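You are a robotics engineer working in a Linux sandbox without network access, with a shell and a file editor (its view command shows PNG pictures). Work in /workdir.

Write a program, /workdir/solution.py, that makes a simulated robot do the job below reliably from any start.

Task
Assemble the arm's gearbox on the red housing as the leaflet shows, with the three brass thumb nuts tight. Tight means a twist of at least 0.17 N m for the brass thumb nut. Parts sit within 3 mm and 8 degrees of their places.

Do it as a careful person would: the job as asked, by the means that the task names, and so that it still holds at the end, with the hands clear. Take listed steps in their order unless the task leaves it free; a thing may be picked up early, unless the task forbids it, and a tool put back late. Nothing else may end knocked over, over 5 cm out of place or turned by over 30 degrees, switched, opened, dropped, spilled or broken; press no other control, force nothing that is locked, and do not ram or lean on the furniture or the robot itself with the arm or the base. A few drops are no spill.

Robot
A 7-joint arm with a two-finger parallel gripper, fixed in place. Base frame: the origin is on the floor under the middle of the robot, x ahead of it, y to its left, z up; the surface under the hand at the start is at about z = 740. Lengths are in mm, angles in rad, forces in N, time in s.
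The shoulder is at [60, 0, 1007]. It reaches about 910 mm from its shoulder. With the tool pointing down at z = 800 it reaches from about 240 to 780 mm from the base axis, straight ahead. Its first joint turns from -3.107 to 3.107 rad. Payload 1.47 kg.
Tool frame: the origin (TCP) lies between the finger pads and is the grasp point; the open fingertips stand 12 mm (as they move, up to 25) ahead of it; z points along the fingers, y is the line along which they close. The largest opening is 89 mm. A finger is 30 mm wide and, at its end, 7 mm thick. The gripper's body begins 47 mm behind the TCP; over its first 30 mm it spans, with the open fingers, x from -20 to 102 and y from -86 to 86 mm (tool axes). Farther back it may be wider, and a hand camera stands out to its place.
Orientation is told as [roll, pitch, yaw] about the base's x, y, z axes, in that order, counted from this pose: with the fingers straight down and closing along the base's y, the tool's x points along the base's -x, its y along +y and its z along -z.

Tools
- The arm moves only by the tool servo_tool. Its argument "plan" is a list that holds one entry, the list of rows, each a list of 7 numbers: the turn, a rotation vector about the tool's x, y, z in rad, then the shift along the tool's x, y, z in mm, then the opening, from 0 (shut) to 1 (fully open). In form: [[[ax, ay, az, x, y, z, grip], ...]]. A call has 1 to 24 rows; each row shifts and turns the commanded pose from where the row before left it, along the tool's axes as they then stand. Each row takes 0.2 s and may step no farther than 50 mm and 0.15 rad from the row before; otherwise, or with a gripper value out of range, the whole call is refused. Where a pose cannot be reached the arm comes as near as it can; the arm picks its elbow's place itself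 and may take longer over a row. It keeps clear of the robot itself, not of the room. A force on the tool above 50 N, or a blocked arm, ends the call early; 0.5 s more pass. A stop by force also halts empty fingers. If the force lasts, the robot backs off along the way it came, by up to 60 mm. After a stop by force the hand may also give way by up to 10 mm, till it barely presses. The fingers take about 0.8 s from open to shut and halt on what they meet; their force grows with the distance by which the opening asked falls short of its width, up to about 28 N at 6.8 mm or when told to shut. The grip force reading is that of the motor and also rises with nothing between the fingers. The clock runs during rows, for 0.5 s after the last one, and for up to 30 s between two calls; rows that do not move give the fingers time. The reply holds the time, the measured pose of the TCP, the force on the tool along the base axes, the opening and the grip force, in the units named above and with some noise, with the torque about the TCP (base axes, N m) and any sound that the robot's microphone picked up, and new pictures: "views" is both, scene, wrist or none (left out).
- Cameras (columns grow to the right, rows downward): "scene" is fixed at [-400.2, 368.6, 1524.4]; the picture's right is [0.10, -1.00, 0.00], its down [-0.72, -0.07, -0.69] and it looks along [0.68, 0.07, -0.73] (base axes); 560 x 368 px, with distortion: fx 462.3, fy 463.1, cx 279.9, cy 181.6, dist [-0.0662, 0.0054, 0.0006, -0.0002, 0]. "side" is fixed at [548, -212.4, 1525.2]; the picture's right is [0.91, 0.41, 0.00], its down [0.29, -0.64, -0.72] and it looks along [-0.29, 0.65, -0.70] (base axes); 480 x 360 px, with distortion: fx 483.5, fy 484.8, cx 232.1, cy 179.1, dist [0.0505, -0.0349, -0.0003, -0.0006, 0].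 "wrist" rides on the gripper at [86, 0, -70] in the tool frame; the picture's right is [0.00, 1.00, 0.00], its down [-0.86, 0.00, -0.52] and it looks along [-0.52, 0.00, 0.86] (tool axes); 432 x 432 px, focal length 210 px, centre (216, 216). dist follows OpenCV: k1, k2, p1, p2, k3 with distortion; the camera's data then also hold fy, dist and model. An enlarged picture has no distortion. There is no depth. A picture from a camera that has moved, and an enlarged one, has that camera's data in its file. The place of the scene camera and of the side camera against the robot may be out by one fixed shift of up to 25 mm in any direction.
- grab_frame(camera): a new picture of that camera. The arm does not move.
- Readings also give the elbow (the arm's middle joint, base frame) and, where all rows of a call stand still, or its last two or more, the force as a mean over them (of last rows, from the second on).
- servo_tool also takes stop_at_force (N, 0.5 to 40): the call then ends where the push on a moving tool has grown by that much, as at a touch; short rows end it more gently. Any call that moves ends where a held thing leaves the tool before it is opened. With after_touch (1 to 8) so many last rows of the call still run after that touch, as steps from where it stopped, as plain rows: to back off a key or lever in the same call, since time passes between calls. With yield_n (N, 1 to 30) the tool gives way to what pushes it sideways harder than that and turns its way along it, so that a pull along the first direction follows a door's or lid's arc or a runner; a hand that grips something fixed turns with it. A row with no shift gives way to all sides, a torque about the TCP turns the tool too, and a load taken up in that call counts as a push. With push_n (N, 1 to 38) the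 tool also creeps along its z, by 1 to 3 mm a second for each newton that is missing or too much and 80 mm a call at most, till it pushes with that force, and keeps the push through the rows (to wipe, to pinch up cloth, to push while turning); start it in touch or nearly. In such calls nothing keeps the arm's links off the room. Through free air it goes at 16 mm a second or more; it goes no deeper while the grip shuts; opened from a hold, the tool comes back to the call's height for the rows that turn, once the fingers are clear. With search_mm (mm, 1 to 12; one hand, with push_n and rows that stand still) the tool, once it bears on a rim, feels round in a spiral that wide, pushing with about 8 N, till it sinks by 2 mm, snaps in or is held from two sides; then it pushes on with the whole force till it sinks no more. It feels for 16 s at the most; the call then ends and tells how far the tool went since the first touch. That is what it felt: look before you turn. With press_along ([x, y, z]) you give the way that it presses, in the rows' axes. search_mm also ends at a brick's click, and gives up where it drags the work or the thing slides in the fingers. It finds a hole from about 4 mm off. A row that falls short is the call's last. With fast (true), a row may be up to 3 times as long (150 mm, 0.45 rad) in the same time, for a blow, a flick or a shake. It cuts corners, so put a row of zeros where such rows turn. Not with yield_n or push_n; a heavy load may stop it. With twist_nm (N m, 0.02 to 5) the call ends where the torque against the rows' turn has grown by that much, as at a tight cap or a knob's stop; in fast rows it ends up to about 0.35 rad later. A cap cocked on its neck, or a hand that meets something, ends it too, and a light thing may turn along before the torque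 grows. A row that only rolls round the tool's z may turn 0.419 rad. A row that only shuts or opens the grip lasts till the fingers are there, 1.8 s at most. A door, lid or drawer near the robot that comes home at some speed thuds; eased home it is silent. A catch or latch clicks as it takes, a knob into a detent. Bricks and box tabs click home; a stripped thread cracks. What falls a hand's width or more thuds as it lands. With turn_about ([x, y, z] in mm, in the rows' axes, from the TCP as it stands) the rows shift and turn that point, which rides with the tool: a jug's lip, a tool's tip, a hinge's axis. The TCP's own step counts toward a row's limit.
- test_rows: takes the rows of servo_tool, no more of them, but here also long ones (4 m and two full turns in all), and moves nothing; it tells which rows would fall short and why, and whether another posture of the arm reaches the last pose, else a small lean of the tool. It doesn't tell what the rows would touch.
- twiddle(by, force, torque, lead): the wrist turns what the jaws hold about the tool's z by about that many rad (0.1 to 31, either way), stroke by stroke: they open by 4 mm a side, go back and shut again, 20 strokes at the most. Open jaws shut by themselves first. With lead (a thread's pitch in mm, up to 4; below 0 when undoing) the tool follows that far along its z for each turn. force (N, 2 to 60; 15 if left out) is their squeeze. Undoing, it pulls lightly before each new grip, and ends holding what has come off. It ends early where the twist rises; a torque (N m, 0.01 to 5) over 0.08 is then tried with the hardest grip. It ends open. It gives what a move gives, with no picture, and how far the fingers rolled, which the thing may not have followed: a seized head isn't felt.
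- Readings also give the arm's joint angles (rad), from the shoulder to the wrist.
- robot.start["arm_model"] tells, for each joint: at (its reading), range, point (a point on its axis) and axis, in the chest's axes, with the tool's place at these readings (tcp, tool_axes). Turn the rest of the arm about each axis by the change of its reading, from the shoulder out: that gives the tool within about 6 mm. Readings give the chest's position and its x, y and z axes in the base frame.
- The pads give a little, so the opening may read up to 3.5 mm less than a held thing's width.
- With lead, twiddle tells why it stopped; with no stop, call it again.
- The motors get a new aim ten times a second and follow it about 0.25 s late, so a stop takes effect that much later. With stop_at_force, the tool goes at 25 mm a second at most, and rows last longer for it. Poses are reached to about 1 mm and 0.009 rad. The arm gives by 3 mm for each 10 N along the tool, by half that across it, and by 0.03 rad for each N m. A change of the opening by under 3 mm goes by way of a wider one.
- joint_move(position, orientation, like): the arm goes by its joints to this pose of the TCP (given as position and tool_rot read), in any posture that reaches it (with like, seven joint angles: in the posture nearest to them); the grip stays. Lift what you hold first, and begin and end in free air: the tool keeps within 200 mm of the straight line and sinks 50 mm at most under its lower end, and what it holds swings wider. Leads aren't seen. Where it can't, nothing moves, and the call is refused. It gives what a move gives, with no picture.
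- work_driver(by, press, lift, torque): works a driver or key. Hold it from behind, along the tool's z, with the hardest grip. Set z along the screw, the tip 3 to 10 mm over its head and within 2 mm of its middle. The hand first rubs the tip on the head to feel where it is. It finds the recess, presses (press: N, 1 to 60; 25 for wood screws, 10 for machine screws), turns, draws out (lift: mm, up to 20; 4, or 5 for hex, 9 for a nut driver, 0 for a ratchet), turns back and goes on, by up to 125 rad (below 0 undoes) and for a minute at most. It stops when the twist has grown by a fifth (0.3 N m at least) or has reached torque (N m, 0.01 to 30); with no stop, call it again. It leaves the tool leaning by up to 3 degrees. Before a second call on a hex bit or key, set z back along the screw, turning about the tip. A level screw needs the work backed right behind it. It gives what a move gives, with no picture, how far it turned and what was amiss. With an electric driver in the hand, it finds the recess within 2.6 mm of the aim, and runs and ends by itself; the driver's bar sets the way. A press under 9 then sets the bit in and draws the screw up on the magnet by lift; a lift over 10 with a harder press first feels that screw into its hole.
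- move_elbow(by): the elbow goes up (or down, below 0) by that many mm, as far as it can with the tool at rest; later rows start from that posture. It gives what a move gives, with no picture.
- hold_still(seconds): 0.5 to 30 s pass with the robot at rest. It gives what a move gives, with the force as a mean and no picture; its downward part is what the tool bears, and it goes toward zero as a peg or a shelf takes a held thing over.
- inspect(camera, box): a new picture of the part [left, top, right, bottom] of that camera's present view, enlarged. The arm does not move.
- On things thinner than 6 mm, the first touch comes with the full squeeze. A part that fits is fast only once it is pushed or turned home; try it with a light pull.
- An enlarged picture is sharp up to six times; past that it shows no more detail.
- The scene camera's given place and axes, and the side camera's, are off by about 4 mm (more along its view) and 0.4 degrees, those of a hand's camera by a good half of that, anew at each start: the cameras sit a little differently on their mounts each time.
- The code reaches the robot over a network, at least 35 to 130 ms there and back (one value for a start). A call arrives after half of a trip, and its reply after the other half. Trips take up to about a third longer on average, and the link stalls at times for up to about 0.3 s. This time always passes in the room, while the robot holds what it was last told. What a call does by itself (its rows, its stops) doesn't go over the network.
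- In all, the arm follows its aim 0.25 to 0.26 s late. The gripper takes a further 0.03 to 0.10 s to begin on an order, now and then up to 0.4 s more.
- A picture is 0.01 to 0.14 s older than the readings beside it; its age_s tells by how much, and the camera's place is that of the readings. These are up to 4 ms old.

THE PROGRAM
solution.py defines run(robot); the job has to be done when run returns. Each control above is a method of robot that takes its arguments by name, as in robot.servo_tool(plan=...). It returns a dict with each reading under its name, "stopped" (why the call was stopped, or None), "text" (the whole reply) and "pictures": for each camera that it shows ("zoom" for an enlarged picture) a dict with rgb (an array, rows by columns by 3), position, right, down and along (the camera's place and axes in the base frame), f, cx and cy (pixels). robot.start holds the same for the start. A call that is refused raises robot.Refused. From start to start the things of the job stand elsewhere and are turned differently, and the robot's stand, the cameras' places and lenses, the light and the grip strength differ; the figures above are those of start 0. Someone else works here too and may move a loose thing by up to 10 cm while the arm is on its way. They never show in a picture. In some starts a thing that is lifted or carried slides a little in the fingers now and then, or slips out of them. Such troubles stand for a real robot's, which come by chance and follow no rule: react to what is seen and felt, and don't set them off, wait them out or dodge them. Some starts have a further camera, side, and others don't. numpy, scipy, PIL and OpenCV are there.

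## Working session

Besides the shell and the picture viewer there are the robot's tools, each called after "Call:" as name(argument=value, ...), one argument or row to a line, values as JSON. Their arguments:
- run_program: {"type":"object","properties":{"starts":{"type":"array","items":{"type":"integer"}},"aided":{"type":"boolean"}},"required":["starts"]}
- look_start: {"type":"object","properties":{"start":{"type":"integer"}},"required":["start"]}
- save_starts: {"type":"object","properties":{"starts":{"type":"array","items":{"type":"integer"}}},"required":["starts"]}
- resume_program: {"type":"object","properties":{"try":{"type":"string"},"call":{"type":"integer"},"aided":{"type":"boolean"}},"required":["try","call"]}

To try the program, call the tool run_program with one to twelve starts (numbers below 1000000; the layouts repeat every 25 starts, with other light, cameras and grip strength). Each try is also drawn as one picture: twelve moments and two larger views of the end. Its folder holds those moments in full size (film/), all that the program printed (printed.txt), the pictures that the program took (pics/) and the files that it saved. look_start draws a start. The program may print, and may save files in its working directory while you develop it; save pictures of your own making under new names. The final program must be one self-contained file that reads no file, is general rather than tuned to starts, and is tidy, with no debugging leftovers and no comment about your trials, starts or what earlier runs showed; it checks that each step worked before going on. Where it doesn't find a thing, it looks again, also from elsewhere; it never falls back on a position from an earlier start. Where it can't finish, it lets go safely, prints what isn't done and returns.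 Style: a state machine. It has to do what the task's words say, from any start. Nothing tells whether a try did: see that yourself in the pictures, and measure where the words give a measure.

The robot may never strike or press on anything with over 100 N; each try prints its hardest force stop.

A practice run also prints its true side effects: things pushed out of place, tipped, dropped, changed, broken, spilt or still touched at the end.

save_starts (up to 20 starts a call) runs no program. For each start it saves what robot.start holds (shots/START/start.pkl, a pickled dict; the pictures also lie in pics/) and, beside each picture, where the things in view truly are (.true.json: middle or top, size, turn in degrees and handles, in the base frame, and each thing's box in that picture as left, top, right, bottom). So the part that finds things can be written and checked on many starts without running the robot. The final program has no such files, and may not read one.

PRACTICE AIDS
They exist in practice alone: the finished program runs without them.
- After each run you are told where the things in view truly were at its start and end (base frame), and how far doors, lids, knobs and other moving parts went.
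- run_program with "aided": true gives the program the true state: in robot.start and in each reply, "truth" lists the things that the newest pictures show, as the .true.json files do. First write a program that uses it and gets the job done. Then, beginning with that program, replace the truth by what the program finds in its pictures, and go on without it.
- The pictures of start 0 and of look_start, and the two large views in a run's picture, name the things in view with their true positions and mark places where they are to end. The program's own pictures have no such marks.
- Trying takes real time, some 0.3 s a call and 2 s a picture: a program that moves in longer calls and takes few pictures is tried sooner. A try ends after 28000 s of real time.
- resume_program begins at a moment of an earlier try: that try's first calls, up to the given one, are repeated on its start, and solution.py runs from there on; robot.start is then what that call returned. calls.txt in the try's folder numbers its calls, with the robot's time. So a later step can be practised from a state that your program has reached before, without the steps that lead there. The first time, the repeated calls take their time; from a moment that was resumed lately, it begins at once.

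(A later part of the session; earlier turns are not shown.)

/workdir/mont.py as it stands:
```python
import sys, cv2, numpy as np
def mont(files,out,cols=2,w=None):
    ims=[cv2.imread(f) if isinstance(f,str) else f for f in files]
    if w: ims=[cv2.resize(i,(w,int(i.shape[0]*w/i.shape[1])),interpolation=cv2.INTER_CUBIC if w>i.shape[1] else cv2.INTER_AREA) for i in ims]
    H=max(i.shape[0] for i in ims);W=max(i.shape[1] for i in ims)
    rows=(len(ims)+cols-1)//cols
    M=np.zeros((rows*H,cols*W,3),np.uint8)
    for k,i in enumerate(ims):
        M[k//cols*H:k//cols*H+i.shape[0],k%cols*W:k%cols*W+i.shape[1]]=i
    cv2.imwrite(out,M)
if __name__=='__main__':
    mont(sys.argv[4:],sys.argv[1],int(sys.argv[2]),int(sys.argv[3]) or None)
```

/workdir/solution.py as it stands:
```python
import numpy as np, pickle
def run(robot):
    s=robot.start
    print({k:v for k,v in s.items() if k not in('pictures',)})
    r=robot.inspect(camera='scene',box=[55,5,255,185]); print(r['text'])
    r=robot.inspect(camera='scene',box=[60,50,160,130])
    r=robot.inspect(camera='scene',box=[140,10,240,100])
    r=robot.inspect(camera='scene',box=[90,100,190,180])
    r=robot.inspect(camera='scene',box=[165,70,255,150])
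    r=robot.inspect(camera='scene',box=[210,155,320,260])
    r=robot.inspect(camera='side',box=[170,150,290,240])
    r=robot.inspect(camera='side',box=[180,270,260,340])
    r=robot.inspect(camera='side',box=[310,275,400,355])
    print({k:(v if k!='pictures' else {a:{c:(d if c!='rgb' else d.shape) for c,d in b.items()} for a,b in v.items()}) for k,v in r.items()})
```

View /tmp/a.png

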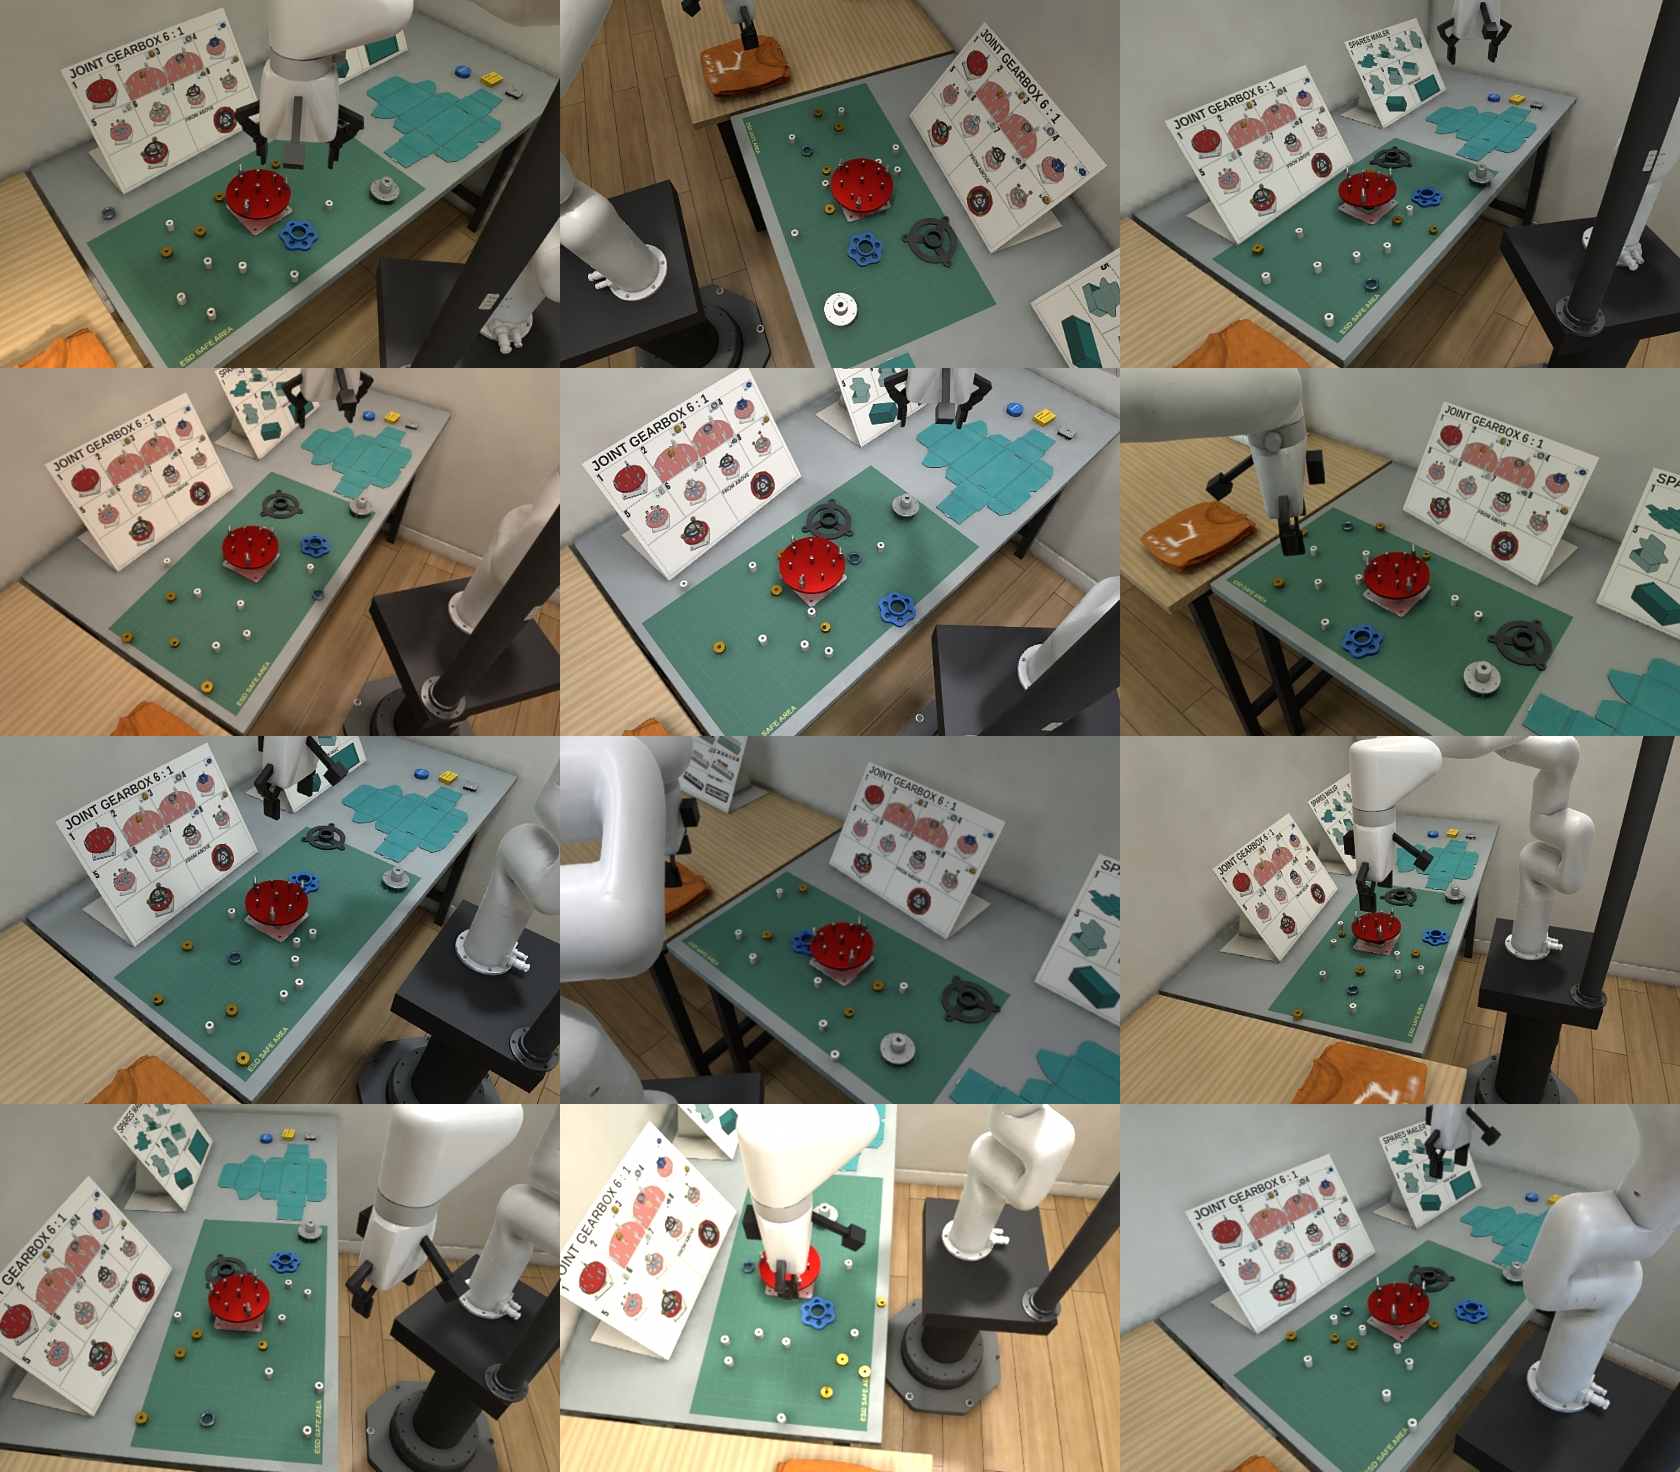

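View /tmp/b.png

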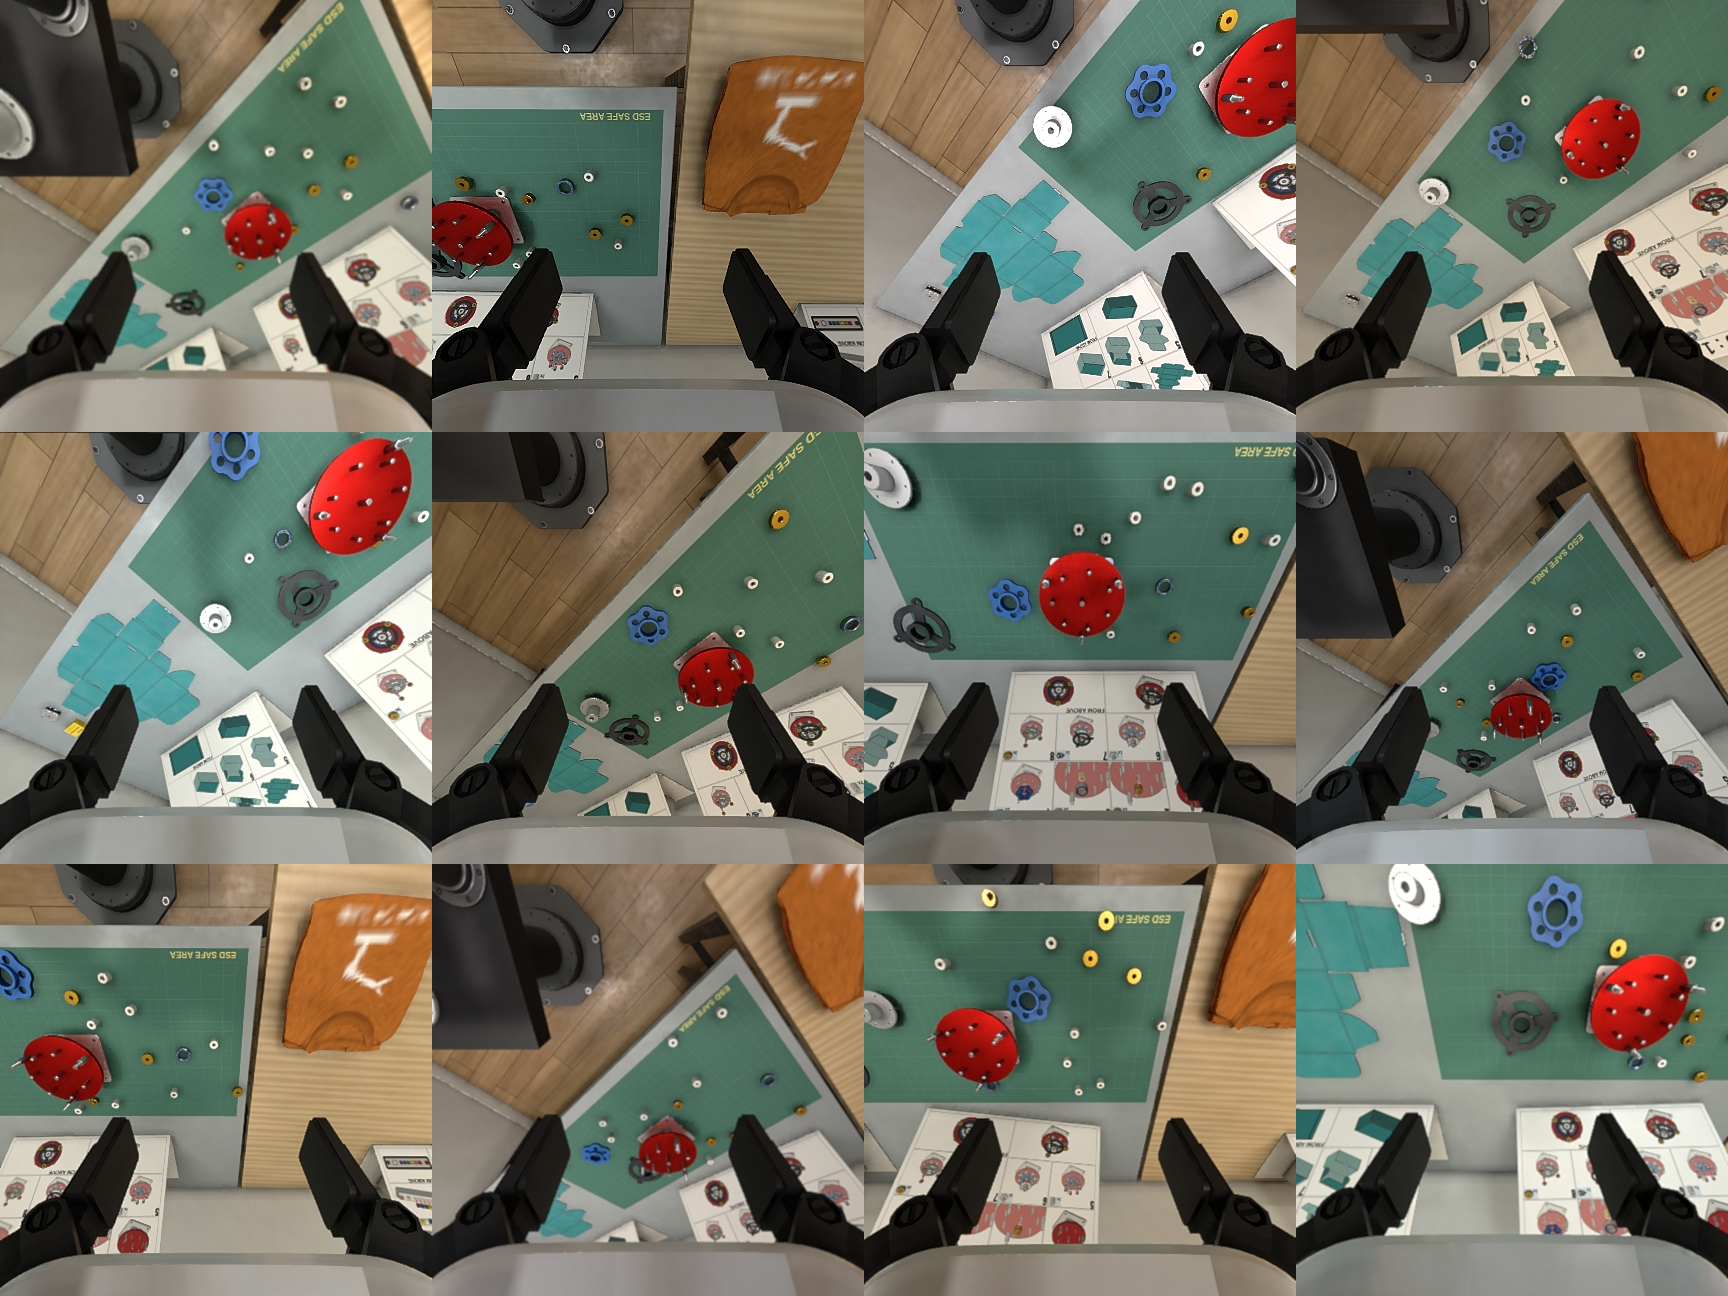

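```bash
mkdir -p /workdir/dev; cd /workdir/dev; cat > lib0.py <<'E'
import numpy as np, pickle, cv2
from scipy.spatial.transform import Rotation as Rot
R0=np.diag([-1.,1,-1])
def Rof(rpy): return Rot.from_euler('xyz',rpy).as_matrix()@R0
LOG=[]
class A:
    def __init__(s,robot):
        s.r=robot; s.last=robot.start; s.grip=1.0
    def pose(s): return np.array(s.last['position']),Rof(s.last['tool_rot'])
    def call(s,name,tag='',**k):
        r=getattr(s.r,name)(**k)
        if 'position' in r: s.last=r
        LOG.append(dict(name=name,tag=tag,args=k,reply=r,state={a:b for a,b in s.last.items() if a not in('pictures','truth')}))
        return r
    def show(s,tag=''):
        r=s.last
        print(tag,r['time_s'],r['position'],r['tool_rot'],'F',r['wrist_force'],'T',r['torque'],'w',r['grip_width'],r['finger_force'],'j',r['joint angles'],r['stopped'])
    def move(s,p,yaw=None,rpy=None,grip=None,step=30,still=1,**k):
        p0,Rn=s.pose(); p=np.array(p,float)
        if grip is not None: s.grip=grip
        if rpy is None: rpy=[0,0,s.last['tool_rot'][2] if yaw is None else yaw]
        Rt=Rof(rpy); rv=Rot.from_matrix(Rn.T@Rt).as_rotvec()
        n=max(1,int(np.ceil(max(np.linalg.norm(p-p0)/step,np.linalg.norm(rv)/0.14))))
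        rows=[];R=Rn
        for i in range(n):
            rows.append([*(rv/n),*(R.T@(p-p0)/n),s.grip]); R=R@Rot.from_rotvec(rv/n).as_matrix()
        rows+=[[0,0,0,0,0,0,s.grip]]*still
        for i in range(0,len(rows),24):
            r=s.call('servo_tool',plan=[[list(map(float,x)) for x in rows[i:i+24]]],**k)
        return r
    def setgrip(s,g):
        s.grip=g
        return s.call('servo_tool',plan=[[[0,0,0,0,0,0,g]]])
    def zoom(s,cam,pic,P,half,tag=''):
        d=np.array(P)-pic['position']; z=d@pic['along']
        u=pic['cx']+pic['f']*(d@pic['right'])/z; v=pic['cy']+pic['f']*(d@pic['down'])/z
        h=half*pic['f']/z
        H,W=pic['rgb'].shape[:2]
        return s.call('inspect',tag,camera=cam,box=[int(max(0,u-h)),int(max(0,v-h)),int(min(W,u+h)),int(min(H,v+h))])
def save(): pickle.dump(LOG,open('log.pkl','wb'))
E
cat > e1.py <<'E'
def run(robot):
    a=A(robot); H=np.array([275,480.])
    try:
        a.move([275,480,1000],0.0); a.show('m')
        a.move([275,480,1000],0.0); a.show('m again')
        for i in range(3):
            a.call('servo_tool',plan=[[[0,0,0,0,0,0,1]]]); a.show('zero')
        for yaw in [0,-1.0,-2.0,-3.0,-4.0]:
            for z,off in [(900,30)]:
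                d=np.array([np.cos(yaw),np.sin(yaw)])
                a.move([*(H+off*d),z],yaw); a.show('yaw %s'%yaw)
                pic=a.call('grab_frame','H',camera='wrist')['pictures']['wrist']
                a.zoom('wrist',pic,[*H,800],85,'Hz')
                a.zoom('wrist',pic,[*H,810],20,'Hs')
        a.move([*H,950],-2.0); a.move([*H,950],0)
        for g in [1,0.6,0.3,0.0]:
            a.move([150,450,800],0.0); a.setgrip(g); a.show('grip %s'%g)
            pic=a.call('grab_frame','G',camera='scene')['pictures']['scene']
            a.zoom('scene',pic,[150,450,860],130,'Gz')
            pic=a.call('grab_frame','G',camera='wrist')['pictures']['wrist']
        for g in [0,0.1,0.2,0.3,0.4,0.5]:
            a.move([150,450,775],0.0); a.setgrip(g);a.show('grip %s'%g)
            a.move([150,450,745],0.0,step=2,stop_at_force=3); a.show('touch'); print(a.last['text'])
            a.call('hold_still',seconds=0.5);a.show('hold')
        a.move([150,450,900],0.0)
    finally: save()
E
cat lib0.py e1.py > ../solution.py
```

```text
(no output)
```

Call:
run_program(
  starts=[0],
)

```text
start 0: the program ran to its end; ended at 67 s after 72 calls; force stops 0; side effects: none; picture: runs/003_start0/film.png
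truly, at the start (base frame, mm): brass cam middle [407.0, 456.0, 746.0], turned 179.0 degrees; ball bearing middle [218.0, 809.0, 746.0], turned -153.0 degrees; lobed disc middle [201.0, 387.0, 749.0], turned -58.0 degrees; roller middle [285.0, 325.0, 750.0], turned 87.0 degrees; roller middle [110.0, 562.0, 750.0], turned -140.0 degrees; roller middle [2.0, 534.0, 750.0], turned 69.0 degrees; roller middle [107.0, 491.0, 750.0], turned 129.0 degrees; roller middle [96.0, 388.0, 750.0], turned 36.0 degrees; roller middle [196.0, 662.0, 750.0], turned -154.0 degrees; roller middle [26.0, 596.0, 750.0], turned -93.0 degrees; output flange middle [337.0, 199.0, 764.0], turned -99.0 degrees; spoked cover middle [561.0, 309.0, 748.0], turned 66.0 degrees; brass thumb nut middle [287.0, 572.0, 747.0], turned 126.0 degrees; brass thumb nut middle [128.0, 652.0, 747.0], turned -21.0 degrees; brass thumb nut middle [188.0, 595.0, 747.0], turned 5.0 degrees
truly, at the end (base frame, mm): brass cam middle [407.0, 456.0, 746.0], turned 179.0 degrees; ball bearing middle [218.0, 809.0, 746.0], turned -153.0 degrees; lobed disc middle [201.0, 387.0, 749.0], turned -58.0 degrees; roller middle [285.0, 325.0, 750.0], turned 87.0 degrees; roller middle [110.0, 562.0, 750.0], turned -140.0 degrees; roller middle [2.0, 534.0, 750.0], turned 69.0 degrees; roller middle [107.0, 491.0, 750.0], turned 129.0 degrees; roller middle [96.0, 388.0, 750.0], turned 36.0 degrees; roller middle [196.0, 662.0, 750.0], turned -154.0 degrees; roller middle [26.0, 596.0, 750.0], turned -93.0 degrees; output flange middle [337.0, 199.0, 764.0], turned -99.0 degrees; spoked cover middle [561.0, 309.0, 748.0], turned 66.0 degrees; brass thumb nut middle [287.0, 572.0, 747.0], turned 126.0 degrees;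 brass thumb nut middle [128.0, 652.0, 747.0], turned -21.0 degrees; brass thumb nut middle [188.0, 595.0, 747.0], turned 5.0 degrees; leaflet middle [496.0, 720.0, 873.0], turned -44.0 degrees
.1 0.1 j [1.429, 0.325, -0.054, 2.286, 0.024, 0.532, -1.785] None
grip 0.4 56.6 [150.2, 450.4, 775.0] [-0.004, 0.003, -0.007] F [-1.2, -0.4, -0.1] T [0.0, -0.04, -0.01] w 36.0 0.1 j [1.422, 0.302, -0.049, 2.283, 0.033, 0.562, -1.787] None
touch 58.7 [149.2, 450.7, 764.5] [-0.002, 0.004, 0.001] F [-0.2, -0.1, 0.0] T [0.01, 0.01, -0.04] w 36.0 0.1 j [1.417, 0.326, -0.042, 2.283, 0.031, 0.534, -1.792] stopped in row 8: the force on the tool changed by as much as was asked; the commanded pose now lies on the row's line, as far along as the tool got
time_s: 58.7
position: [149.2, 450.7, 764.5]
tool_rot: [-0.002, 0.004, 0.001]
wrist_force: [-0.2, -0.1, 0.0]
torque: [0.01, 0.01, -0.04]
grip_width: 36.0
finger_force: 0.1
joint angles: [1.417, 0.326, -0.042, 2.283, 0.031, 0.534, -1.792]
elbow: [85.3, 144.5, 1267.3]
joints allow a turn about the tool's z of: [5.411, -2.094]
chest position: [0.1, -0.1, 1007.1]
chest axes: [[1.0, 0.0, 0.0], [0.0, 1.0, 0.0], [0.0, 0.0, 1.0]]
stopped in row 8: the force on the tool changed by as much as was asked; the commanded pose now lies on the row's line, as far along as the tool got
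hold 59.8 [149.3, 450.7, 764.5] [-0.002, 0.004, 0.0] F [0.6, -0.3, -0.4] T [-0.02, 0.01, -0.03] w 36.0 0.1 j [1.417, 0.326, -0.042, 2.283, 0.033, 0.536, -1.792] None
grip 0.5 61.7 [149.4, 449.9, 775.1] [0.007, -0.004, 0.0] F [-0.1, -0.1, 0.3] T [0.01, 0.02, 0.0] w 44.2 0.1 j [1.421, 0.295, -0.044, 2.295, 0.019, 0.546, -1.78] None
touch 64.0 [150.4, 449.7, 763.7] [-0.001, -0.004, 0.0] F [-0.3, 0.3, 0.9] T [-0.01, 0.02, 0.0] w 44.2 0.2 j [1.415, 0.326, -0.04, 2.288, 0.016, 0.529, -1.778] stopped in row 9: the force on the tool changed by as much as was asked; the commanded pose now lies on the row's line, as far along as the tool got
time_s: 64.0
position: [150.4, 449.7, 763.7]
tool_rot: [-0.001, -0.004, 0.0]
wrist_force: [-0.3, 0.3, 0.9]
torque: [-0.01, 0.02, 0.0]
grip_width: 44.2
finger_force: 0.2
joint angles: [1.415, 0.326, -0.04, 2.288, 0.016, 0.529, -1.778]
elbow: [85.8, 140.7, 1267.1]
joints allow a turn about the tool's z of: [5.411, -2.094]
chest position: [0.1, -0.1, 1007.1]
chest axes: [[1.0, 0.0, 0.0], [0.0, 1.0, 0.0], [0.0, 0.0, 1.0]]
stopped in row 9: the force on the tool changed by as much as was asked; the commanded pose now lies on the row's line, as far along as the tool got
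hold 65.0 [150.4, 449.6, 763.7] [-0.001, -0.005, 0.0] F [-0.6, -0.1, 0.7] T [0.04, 0.01, 0.0] w 44.2 0.1 j [1.415, 0.326, -0.04, 2.288, 0.016, 0.527, -1.778] None
```

```bash
cd /workdir; grep -E '^(m|zero|yaw|grip |touch|hold)' runs/003_start0/printed.txt | cut -c1-190; ls runs/003_start0 runs/003_start0/pics | grep -v json | tr '\n' ' '
```

```text
m 2.4 [275.3, 478.6, 998.9] [0.0, 0.0, 0.0] F [-0.3, -0.4, 0.5] T [-0.01, -0.03, -0.03] w 89.0 0.1 j [1.285, 0.168, -0.148, 1.745, 0.026, 1.23, -2.011] None
m again 3.3 [274.5, 480.2, 1000.7] [0.0, 0.0, 0.0] F [-0.3, 0.0, -0.1] T [0.0, 0.03, 0.03] w 89.0 0.1 j [1.285, 0.171, -0.147, 1.738, 0.026, 1.236, -2.011] None
zero 4.1 [274.6, 480.1, 1000.6] [0.0, 0.0, 0.0] F [0.0, 0.4, 0.6] T [-0.01, 0.02, -0.02] w 89.0 0.0 j [1.285, 0.171, -0.147, 1.738, 0.026, 1.236, -2.011] None
zero 4.9 [274.5, 480.2, 1000.6] [0.0, 0.0, 0.0] F [0.3, -0.2, 0.7] T [0.0, 0.02, 0.01] w 89.0 0.1 j [1.285, 0.171, -0.147, 1.738, 0.026, 1.236, -2.011] None
zero 5.6 [274.6, 480.1, 1000.6] [0.0, 0.0, 0.0] F [0.0, 0.3, 0.5] T [0.0, -0.01, 0.04] w 89.0 0.0 j [1.285, 0.171, -0.147, 1.738, 0.026, 1.236, -2.011] None
yaw 0 7.4 [305.1, 480.4, 898.1] [0.0, 0.0, 0.0] F [-0.6, 0.2, -0.1] T [0.0, -0.02, 0.04] w 89.0 0.1 j [1.274, 0.304, -0.194, 1.864, 0.07, 0.981, -2.091] None
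yaw -1.0 9.9 [291.8, 456.0, 903.0] [0.002, 0.0, -0.998] F [0.5, -0.1, 0.1] T [0.0, -0.02, 0.03] w 89.0 0.0 j [1.354, 0.209, -0.269, 1.981, 0.068, 0.956, -1.091] None
yaw -2.0 12.5 [262.2, 452.0, 898.1] [0.002, 0.0, -2.004] F [0.5, 0.4, -0.7] T [0.01, -0.01, 0.01] w 89.0 0.0 j [1.513, 0.173, -0.379, 2.053, 0.079, 0.932, -0.044] None
yaw -3.0 15.0 [245.2, 476.2, 899.6] [0.003, -0.002, -2.999] F [-0.4, 0.1, 0.1] T [0.04, -0.01, 0.03] w 89.0 0.1 j [1.585, 0.227, -0.408, 1.981, 0.11, 0.96, 0.977] None
yaw -4.0 17.5 [255.3, 503.0, 900.8] [0.002, -0.005, 2.288] F [-0.3, 0.2, -0.6] T [0.0, -0.03, -0.03] w 89.0 0.1 j [1.688, 0.337, -0.545, 1.859, 0.211, 1.0, 1.908] None
grip 1 28.1 [150.0, 450.9, 801.0] [-0.005, 0.005, -0.002] F [-0.2, -0.1, 0.7] T [-0.03, -0.03, 0.0] w 89.0 0.3 j [1.463, 0.241, -0.089, 2.271, 0.042, 0.637, -1.799] None
grip 0.6 30.4 [150.1, 449.7, 799.5] [0.005, -0.003, -0.002] F [-1.0, 0.1, 0.8] T [-0.05, -0.02, -0.02] w 52.7 0.1 j [1.464, 0.237, -0.091, 2.286, 0.033, 0.614, -1.791] None
grip 0.3 32.6 [150.2, 449.4, 800.2] [-0.002, 0.002, -0.002] F [0.0, -0.2, -1.0] T [0.01, 0.0, 0.0] w 27.1 0.1 j [1.461, 0.237, -0.089, 2.279, 0.038, 0.627, -1.796] None
grip 0.0 34.9 [150.2, 450.9, 799.4] [-0.002, 0.002, -0.002] F [0.3, -0.1, 0.0] T [-0.01, -0.02, -0.01] w 0.0 22.7 j [1.461, 0.243, -0.087, 2.276, 0.038, 0.625, -1.796] None
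grip 0 36.8 [149.9, 449.6, 774.7] [0.002, 0.002, 0.007] F [0.4, 0.6, -0.9] T [0.05, -0.02, 0.02] w 0.0 22.7 j [1.45, 0.297, -0.075, 2.292, 0.045, 0.552, -1.81] None
touch 38.9 [149.5, 450.7, 764.3] [0.004, 0.002, 0.002] F [0.3, 0.7, 0.4] T [-0.02, 0.04, 0.01] w 0.0 23.0 j [1.445, 0.326, -0.07, 2.288, 0.047, 0.525, -1.805] stopped in row 8: the force on 
hold 39.9 [149.5, 450.6, 764.3] [0.004, 0.002, 0.002] F [1.1, -0.5, -0.4] T [-0.01, -0.03, 0.01] w 0.0 22.7 j [1.445, 0.326, -0.07, 2.29, 0.047, 0.525, -1.805] None
grip 0.1 41.8 [149.4, 449.6, 774.0] [-0.002, -0.005, 0.002] F [0.2, -0.1, 0.6] T [0.02, 0.0, 0.03] w 8.1 0.0 j [1.45, 0.3, -0.073, 2.288, 0.03, 0.555, -1.787] None
touch 43.9 [149.6, 449.5, 765.3] [-0.002, -0.005, 0.002] F [-0.2, 0.0, -0.2] T [-0.01, -0.01, 0.02] w 8.1 0.1 j [1.445, 0.323, -0.068, 2.288, 0.031, 0.532, -1.789] stopped in row 8: the forc
hold 44.9 [149.6, 448.7, 765.0] [-0.002, -0.005, 0.002] F [0.6, -0.3, -0.3] T [0.03, 0.0, 0.03] w 8.1 0.0 j [1.445, 0.321, -0.068, 2.292, 0.031, 0.531, -1.789] None
grip 0.2 46.8 [150.2, 450.2, 774.7] [-0.002, 0.004, -0.007] F [0.2, -0.2, -0.2] T [0.0, 0.0, 0.0] w 17.7 0.1 j [1.436, 0.302, -0.063, 2.281, 0.04, 0.562, -1.792] None
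touch 48.8 [150.4, 451.4, 765.7] [0.006, 0.003, 0.001] F [-0.2, 0.4, -0.4] T [-0.02, -0.03, 0.02] w 17.7 0.1 j [1.428, 0.325, -0.054, 2.286, 0.044, 0.527, -1.805] stopped in row 7: the force
hold 49.8 [149.5, 450.4, 765.3] [0.006, 0.005, 0.001] F [-0.1, -0.6, -0.1] T [0.0, -0.03, -0.03] w 17.7 0.0 j [1.428, 0.321, -0.052, 2.292, 0.044, 0.525, -1.803] None
grip 0.3 51.7 [149.5, 449.6, 775.0] [-0.002, -0.005, 0.002] F [0.5, 0.6, -0.7] T [-0.02, 0.01, 0.0] w 27.1 0.1 j [1.436, 0.297, -0.059, 2.288, 0.023, 0.559, -1.782] None
touch 53.7 [151.0, 449.9, 765.1] [-0.002, -0.005, 0.002] F [-0.4, 0.3, 1.1] T [-0.02, 0.01, 0.01] w 27.1 0.0 j [1.429, 0.325, -0.054, 2.286, 0.024, 0.532, -1.787] stopped in row 7: the force
hold 54.8 [151.0, 449.9, 765.1] [-0.002, -0.005, 0.002] F [0.2, -0.1, 0.0] T [-0.03, 0.0, -0.01] w 27.1 0.1 j [1.429, 0.325, -0.054, 2.286, 0.024, 0.532, -1.785] None
grip 0.4 56.6 [150.2, 450.4, 775.0] [-0.004, 0.003, -0.007] F [-1.2, -0.4, -0.1] T [0.0, -0.04, -0.01] w 36.0 0.1 j [1.422, 0.302, -0.049, 2.283, 0.033, 0.562, -1.787] None
touch 58.7 [149.2, 450.7, 764.5] [-0.002, 0.004, 0.001] F [-0.2, -0.1, 0.0] T [0.01, 0.01, -0.04] w 36.0 0.1 j [1.417, 0.326, -0.042, 2.283, 0.031, 0.534, -1.792] stopped in row 8: the force
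hold 59.8 [149.3, 450.7, 764.5] [-0.002, 0.004, 0.0] F [0.6, -0.3, -0.4] T [-0.02, 0.01, -0.03] w 36.0 0.1 j [1.417, 0.326, -0.042, 2.283, 0.033, 0.536, -1.792] None
grip 0.5 61.7 [149.4, 449.9, 775.1] [0.007, -0.004, 0.0] F [-0.1, -0.1, 0.3] T [0.01, 0.02, 0.0] w 44.2 0.1 j [1.421, 0.295, -0.044, 2.295, 0.019, 0.546, -1.78] None
touch 64.0 [150.4, 449.7, 763.7] [-0.001, -0.004, 0.0] F [-0.3, 0.3, 0.9] T [-0.01, 0.02, 0.0] w 44.2 0.2 j [1.415, 0.326, -0.04, 2.288, 0.016, 0.529, -1.778] stopped in row 9: the force on 
hold 65.0 [150.4, 449.6, 763.7] [-0.001, -0.005, 0.0] F [-0.6, -0.1, 0.7] T [0.04, 0.01, 0.0] w 44.2 0.1 j [1.415, 0.326, -0.04, 2.288, 0.016, 0.527, -1.778] None
runs/003_start0: calls.txt film film.png log.pkl pics printed.txt solution.py  runs/003_start0/pics: 000_scene.png 000_side.png 000_wrist.png 008_wrist.png 009_zoom.png 010_zoom.png 012_wrist.png 013_zoom.png 014_zoom.png 017_wrist.png 018_zoom.png 019_zoom.png 021_wrist.png 022_zoom.png 023_zoom.png 026_wrist.png 027_zoom.png 028_zoom.png 034_scene.png 035_zoom.png 036_wrist.png 039_scene.png 040_zoom.png 041_wrist.png 044_scene.png 045_zoom.png 046_wrist.png 049_scene.png 050_zoom.png 051_wrist.png 
```

```bash
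cd /workdir; P=runs/003_start0/pics; python3 mont.py /tmp/a.png 3 560 $P/008_wrist.png $P/009_zoom.png $P/010_zoom.png $P/017_wrist.png $P/018_zoom.png $P/019_zoom.png;  python3 mont.py /tmp/b.png 4 420 $P/0{35,40,45,50}_zoom.png $P/0{36,41,46,51}_wrist.png
```

```text
(no output)
```

View /tmp/a.png

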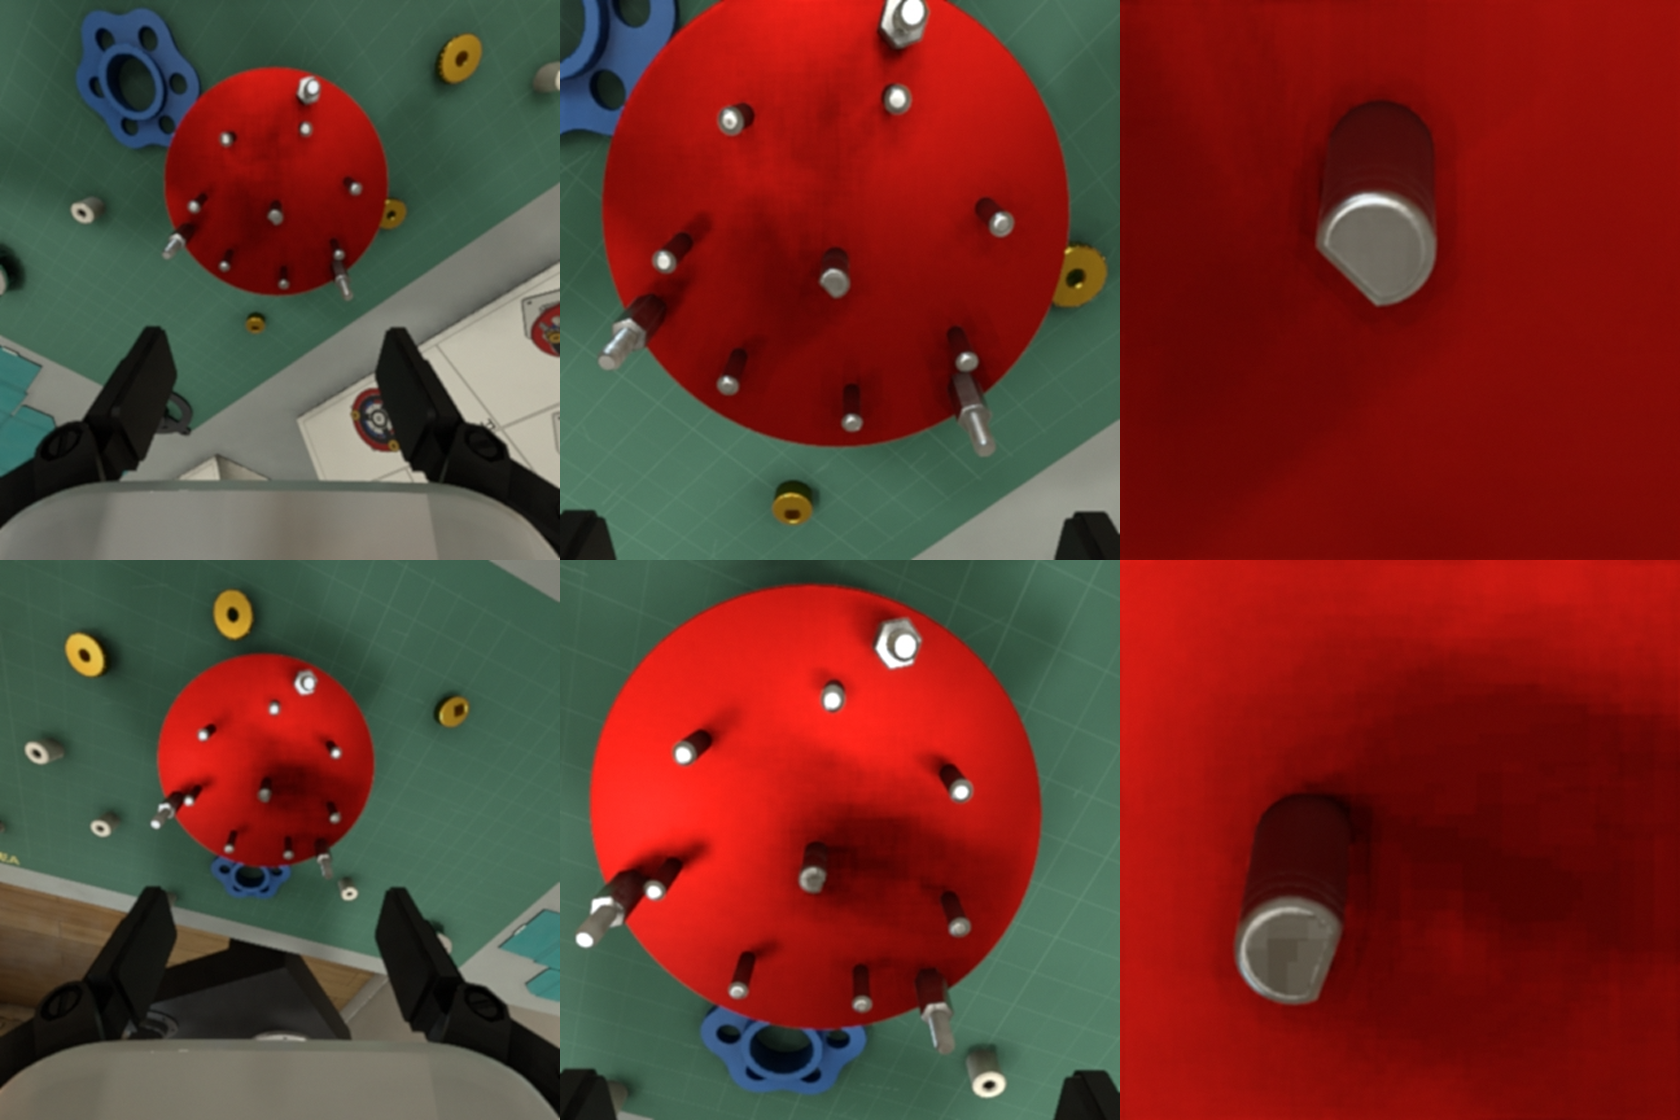

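View /tmp/b.png

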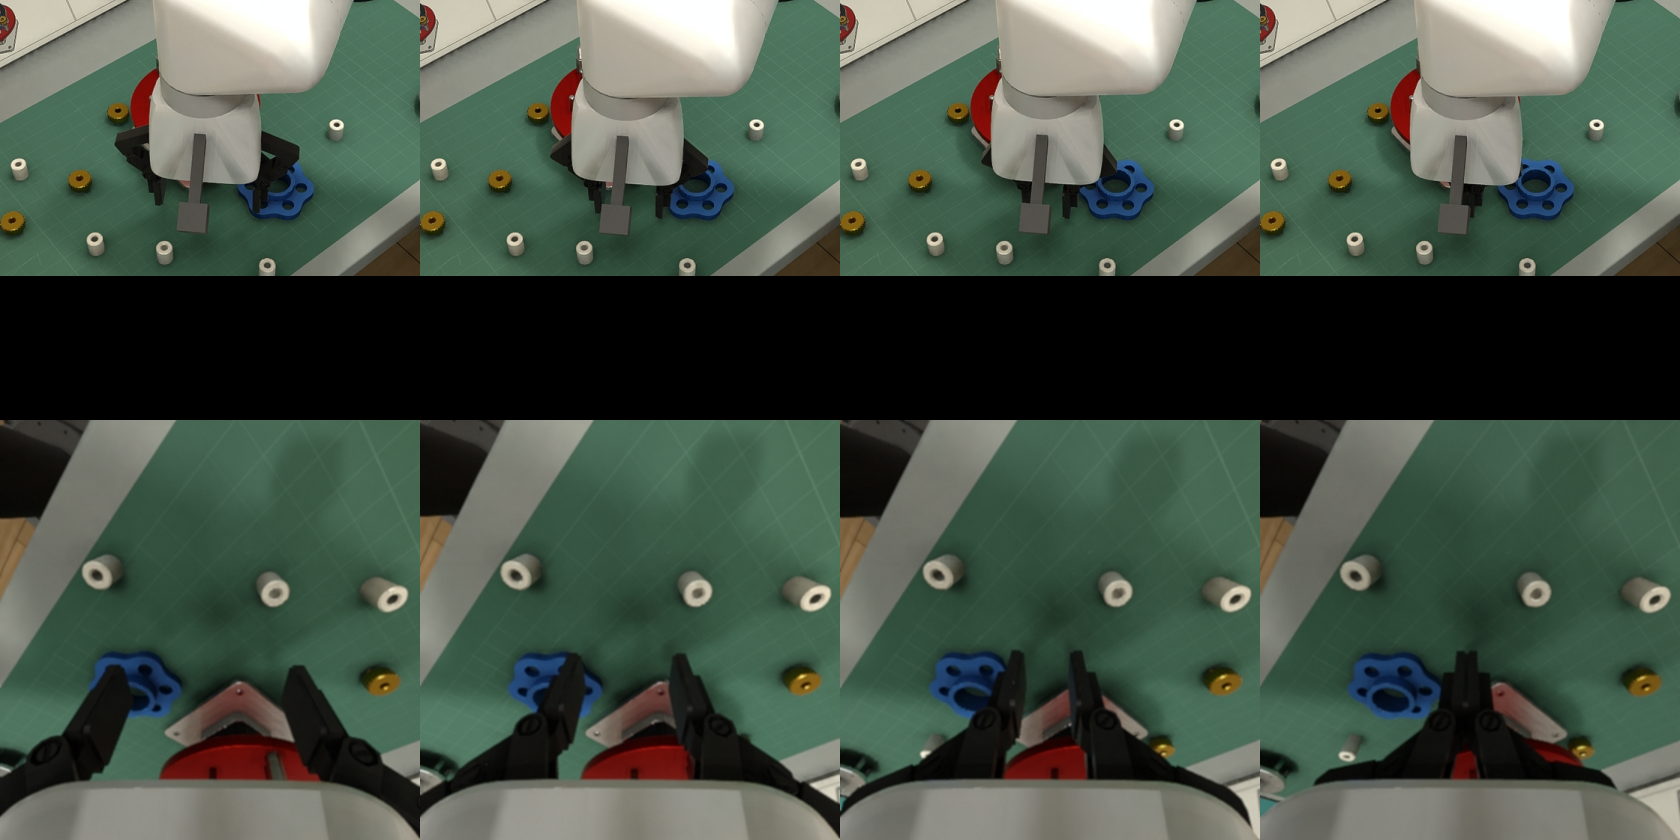

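```bash
cd /workdir/dev; cat > an1.py <<'E'
import pickle,numpy as np,cv2
from lib0 import Rof
from scipy.optimize import least_squares
from scipy.spatial.transform import Rotation as Rot
L=pickle.load(open('../runs/003_start0/log.pkl','rb'))
np.set_printoptions(precision=3,suppress=True,linewidth=150)
for e in L:
    if e['tag']=='H':
        p=e['reply']['pictures']['wrist']; st=e['state']; R=Rof(st['tool_rot'])
        print(R.T@(p['position']-st['position']),(R.T@np.array([p['right'],p['down'],p['along']]).T).T.ravel(),p['f'],p['cx'],p['age_s'])
print([ (k) for k in L[7]['reply']], L[7]['reply']['text'])
for e in L:
    if e['tag'] in('Hz','Hs'):
        p=e['reply']['pictures']['zoom']; print(e['args'],p['f'],p['cx'],p['cy'],p['rgb'].shape,p['position'])
import json
for i in range(12):
    T={}
    s=pickle.load(open(f'../shots/{i}/start.pkl','rb'))
    p=s['pictures']['wrist'];R=Rof(s['tool_rot'])
    t=json.load(open(f'../shots/{i}/pics/000_scene.true.json'))['things']
    print(i,R.T@(p['position']-s['position']),(R.T@p['along']),set(x['foot_top_z'][0] for x in t if 'foot_top_z' in x),len(t),set(x['name'] for x in t)-{'roller','brass cam','ball bearing','lobed disc','output flange','spoked cover','brass thumb nut'})
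E
python3 an1.py
```

```text
[ 85.    0.2 -70.5] [ 0.     1.    -0.001 -0.856 -0.    -0.517 -0.517  0.001  0.856] 210.1 216.0 0.108
[ 85.241   0.26  -70.6  ] [ 0.001  1.    -0.    -0.857  0.001 -0.515 -0.516  0.001  0.857] 210.1 216.0 0.127
[ 85.928   0.834 -70.598] [ 0.001  1.     0.002 -0.856  0.002 -0.516 -0.516 -0.001  0.856] 210.1 216.0 0.113
[ 86.14    0.173 -70.672] [ 0.002  1.     0.001 -0.856  0.002 -0.517 -0.517  0.     0.856] 210.1 216.0 0.132
[ 86.147  -0.451 -70.533] [ 0.     1.     0.002 -0.855  0.001 -0.518 -0.518 -0.001  0.855] 210.1 216.0 0.108
['stopped', 'text', '2.09 times; it has an f, cx and cy of its own', 'pictures'] 2.09 times; it has an f, cx and cy of its own
{'camera': 'wrist', 'box': [111, 63, 318, 270]} 438.4 219.1 319.3 (432, 432, 3) [220.1 480.6 968.6]
{'camera': 'wrist', 'box': [189, 145, 240, 196]} 1779.3 228.7 601.4 (432, 432, 3) [220.1 480.6 968.6]
{'camera': 'wrist', 'box': [113, 66, 314, 267]} 451.5 221.4 322.4 (432, 432, 3) [245.7 527.7 973.6]
{'camera': 'wrist', 'box': [189, 145, 238, 195]} 1814.9 237.6 613.4 (432, 432, 3) [245.7 527.7 973.5]
{'camera': 'wrist', 'box': [111, 64, 318, 270]} 438.4 219.1 318.3 (432, 432, 3) [298.9 529.8 968.7]
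{'camera': 'wrist', 'box': [189, 146, 240, 197]} 1779.3 228.7 592.9 (432, 432, 3) [298.8 529.8 968.8]
{'camera': 'wrist', 'box': [113, 65, 318, 270]} 442.7 217.1 318.2 (432, 432, 3) [330.6 488.5 970.1]
{'camera': 'wrist', 'box': [190, 146, 241, 197]} 1779.3 220.2 592.9 (432, 432, 3) [330.6 488.5 970.1]
{'camera': 'wrist', 'box': [114, 64, 318, 268]} 444.8 216.0 321.9 (432, 432, 3) [312.6 438.2 970.9]
{'camera': 'wrist', 'box': [191, 145, 242, 195]} 1779.3 211.8 605.6 (432, 432, 3) [312.6 438.2 970.9]
0 [ 84.9  -0.1 -70.4] [-0.517  0.002  0.856] {740.0} 15 set()
1 [ 86.4  -0.7 -70.3] [-0.517 -0.001  0.856] {740.0, 759.0} 16 {'folded club t-shirt'}
2 [ 85.3   0.5 -70.5] [-0.518 -0.001  0.856] {740.0} 16 {'teal mailer left inner wall'}
3 [ 86.259  -0.3   -70.773] [-0.516  0.003  0.857] {740.0} 15 set()
4 [ 85.3  -0.6 -70.9] [-0.516  0.001  0.856] {740.0} 16 {'teal mailer left inner wall'}
5 [ 86.1  -0.7 -70.7] [-0.516 -0.001  0.857] {740.0} 15 set()
6 [ 85.9  -0.4 -70.4] [-0.517 -0.     0.856] {740.0} 16 {'leaflet'}
7 [ 85.5   0.5 -70.5] [-0.518  0.     0.856] {740.0, 759.0} 16 {'folded club t-shirt'}
8 [ 85.    0.  -70.7] [-0.517 -0.     0.856] {740.0, 759.0} 16 {'folded club t-shirt'}
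9 [ 85.6  -0.8 -70.6] [-0.517  0.     0.856] {740.0, 759.0} 16 {'folded club t-shirt'}
10 [ 86.1  -0.3 -70.7] [-0.517  0.001  0.856] {740.0} 15 set()
11 [ 86.2   0.1 -70.4] [-0.518  0.002  0.856] {740.0} 16 {'teal mailer left inner wall'}
```

```bash
cd /workdir/dev; cat > an2.py <<'E'
import pickle,numpy as np,cv2
from lib0 import Rof
from scipy.optimize import least_squares
from scipy.spatial.transform import Rotation as Rot
L=pickle.load(open('../runs/003_start0/log.pkl','rb'))
np.set_printoptions(precision=3,suppress=True,linewidth=150)
V=[]
for e in L:
    if e['tag']=='Hz':
        p=e['reply']['pictures']['zoom']; st=e['state']
        V.append(dict(p=p,t=np.array(st['position']),R=Rof(st['tool_rot']),Rc=np.array([p['right'],p['down'],p['along']]).T,C=p['position']))
def back(v,uv,z):
    p=v['p']; d=v['Rc']@np.array([(uv[0]+.5-p['cx'])/p['f'],(uv[1]+.5-p['cy'])/p['f'],1]); return v['C']+d*(z-v['C'][2])/d[2]
for v in V:
    im=v['p']['rgb'].astype(float)
    red=((im[...,0]>1.8*im[...,1])).astype(np.uint8)
    n,lab,st,c=cv2.connectedComponentsWithStats(red); k=1+st[1:,4].argmax()
    hull=cv2.convexHull(cv2.findNonZero((lab==k).astype(np.uint8))); M=np.zeros_like(red); cv2.fillConvexPoly(M,hull,1); M=cv2.erode(M,np.ones((5,5)))
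    g=((im[...,1]>0.6*im[...,0])&(im[...,1]>60)&(M>0)).astype(np.uint8)
    n,lab,st,c=cv2.connectedComponentsWithStats(g)
    v['b']=[(c[i],st[i,4]) for i in range(1,n) if st[i,4]>60]
    print([(back(v,b,830)[:2].round(1).tolist(),int(a)) for b,a in v['b']])
E
python3 an2.py
```

```text
[([211.5, 492.8], 1041), ([225.3, 492.2], 329), ([229.4, 456.2], 308), ([251.2, 518.1], 267), ([260.1, 436.8], 231), ([265.3, 478.5], 364), ([287.3, 514.0], 194), ([294.5, 448.7], 181), ([306.8, 483.2], 163)]
[([211.4, 495.6], 897), ([251.5, 521.8], 319), ([225.7, 495.9], 264), ([287.7, 517.6], 255), ([304.1, 520.1], 446), ([229.7, 459.5], 216), ([265.2, 481.4], 336), ([307.1, 486.6], 184), ([260.6, 440.0], 166), ([295.0, 452.0], 160)]
[([308.2, 522.8], 1026), ([291.3, 519.2], 277), ([255.3, 523.0], 242), ([310.6, 488.3], 233), ([268.3, 483.0], 314), ([229.4, 497.6], 190), ([298.5, 453.8], 181), ([233.4, 461.3], 138), ([264.2, 441.8], 141)]
[([310.6, 521.9], 1126), ([313.8, 486.2], 262), ([294.3, 517.0], 244), ([301.6, 451.9], 218), ([285.5, 429.3], 243), ([270.8, 481.5], 291), ([258.1, 521.1], 171), ([267.1, 439.8], 165), ([232.0, 495.4], 148), ([236.3, 459.2], 127)]
[([286.0, 423.5], 1108), ([302.1, 448.0], 272), ([267.7, 436.0], 231), ([314.1, 482.3], 245), ([271.4, 478.5], 301), ([309.6, 515.4], 152), ([236.7, 455.3], 162), ([294.6, 513.3], 187), ([232.4, 491.6], 152), ([258.4, 517.5], 147)]
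```

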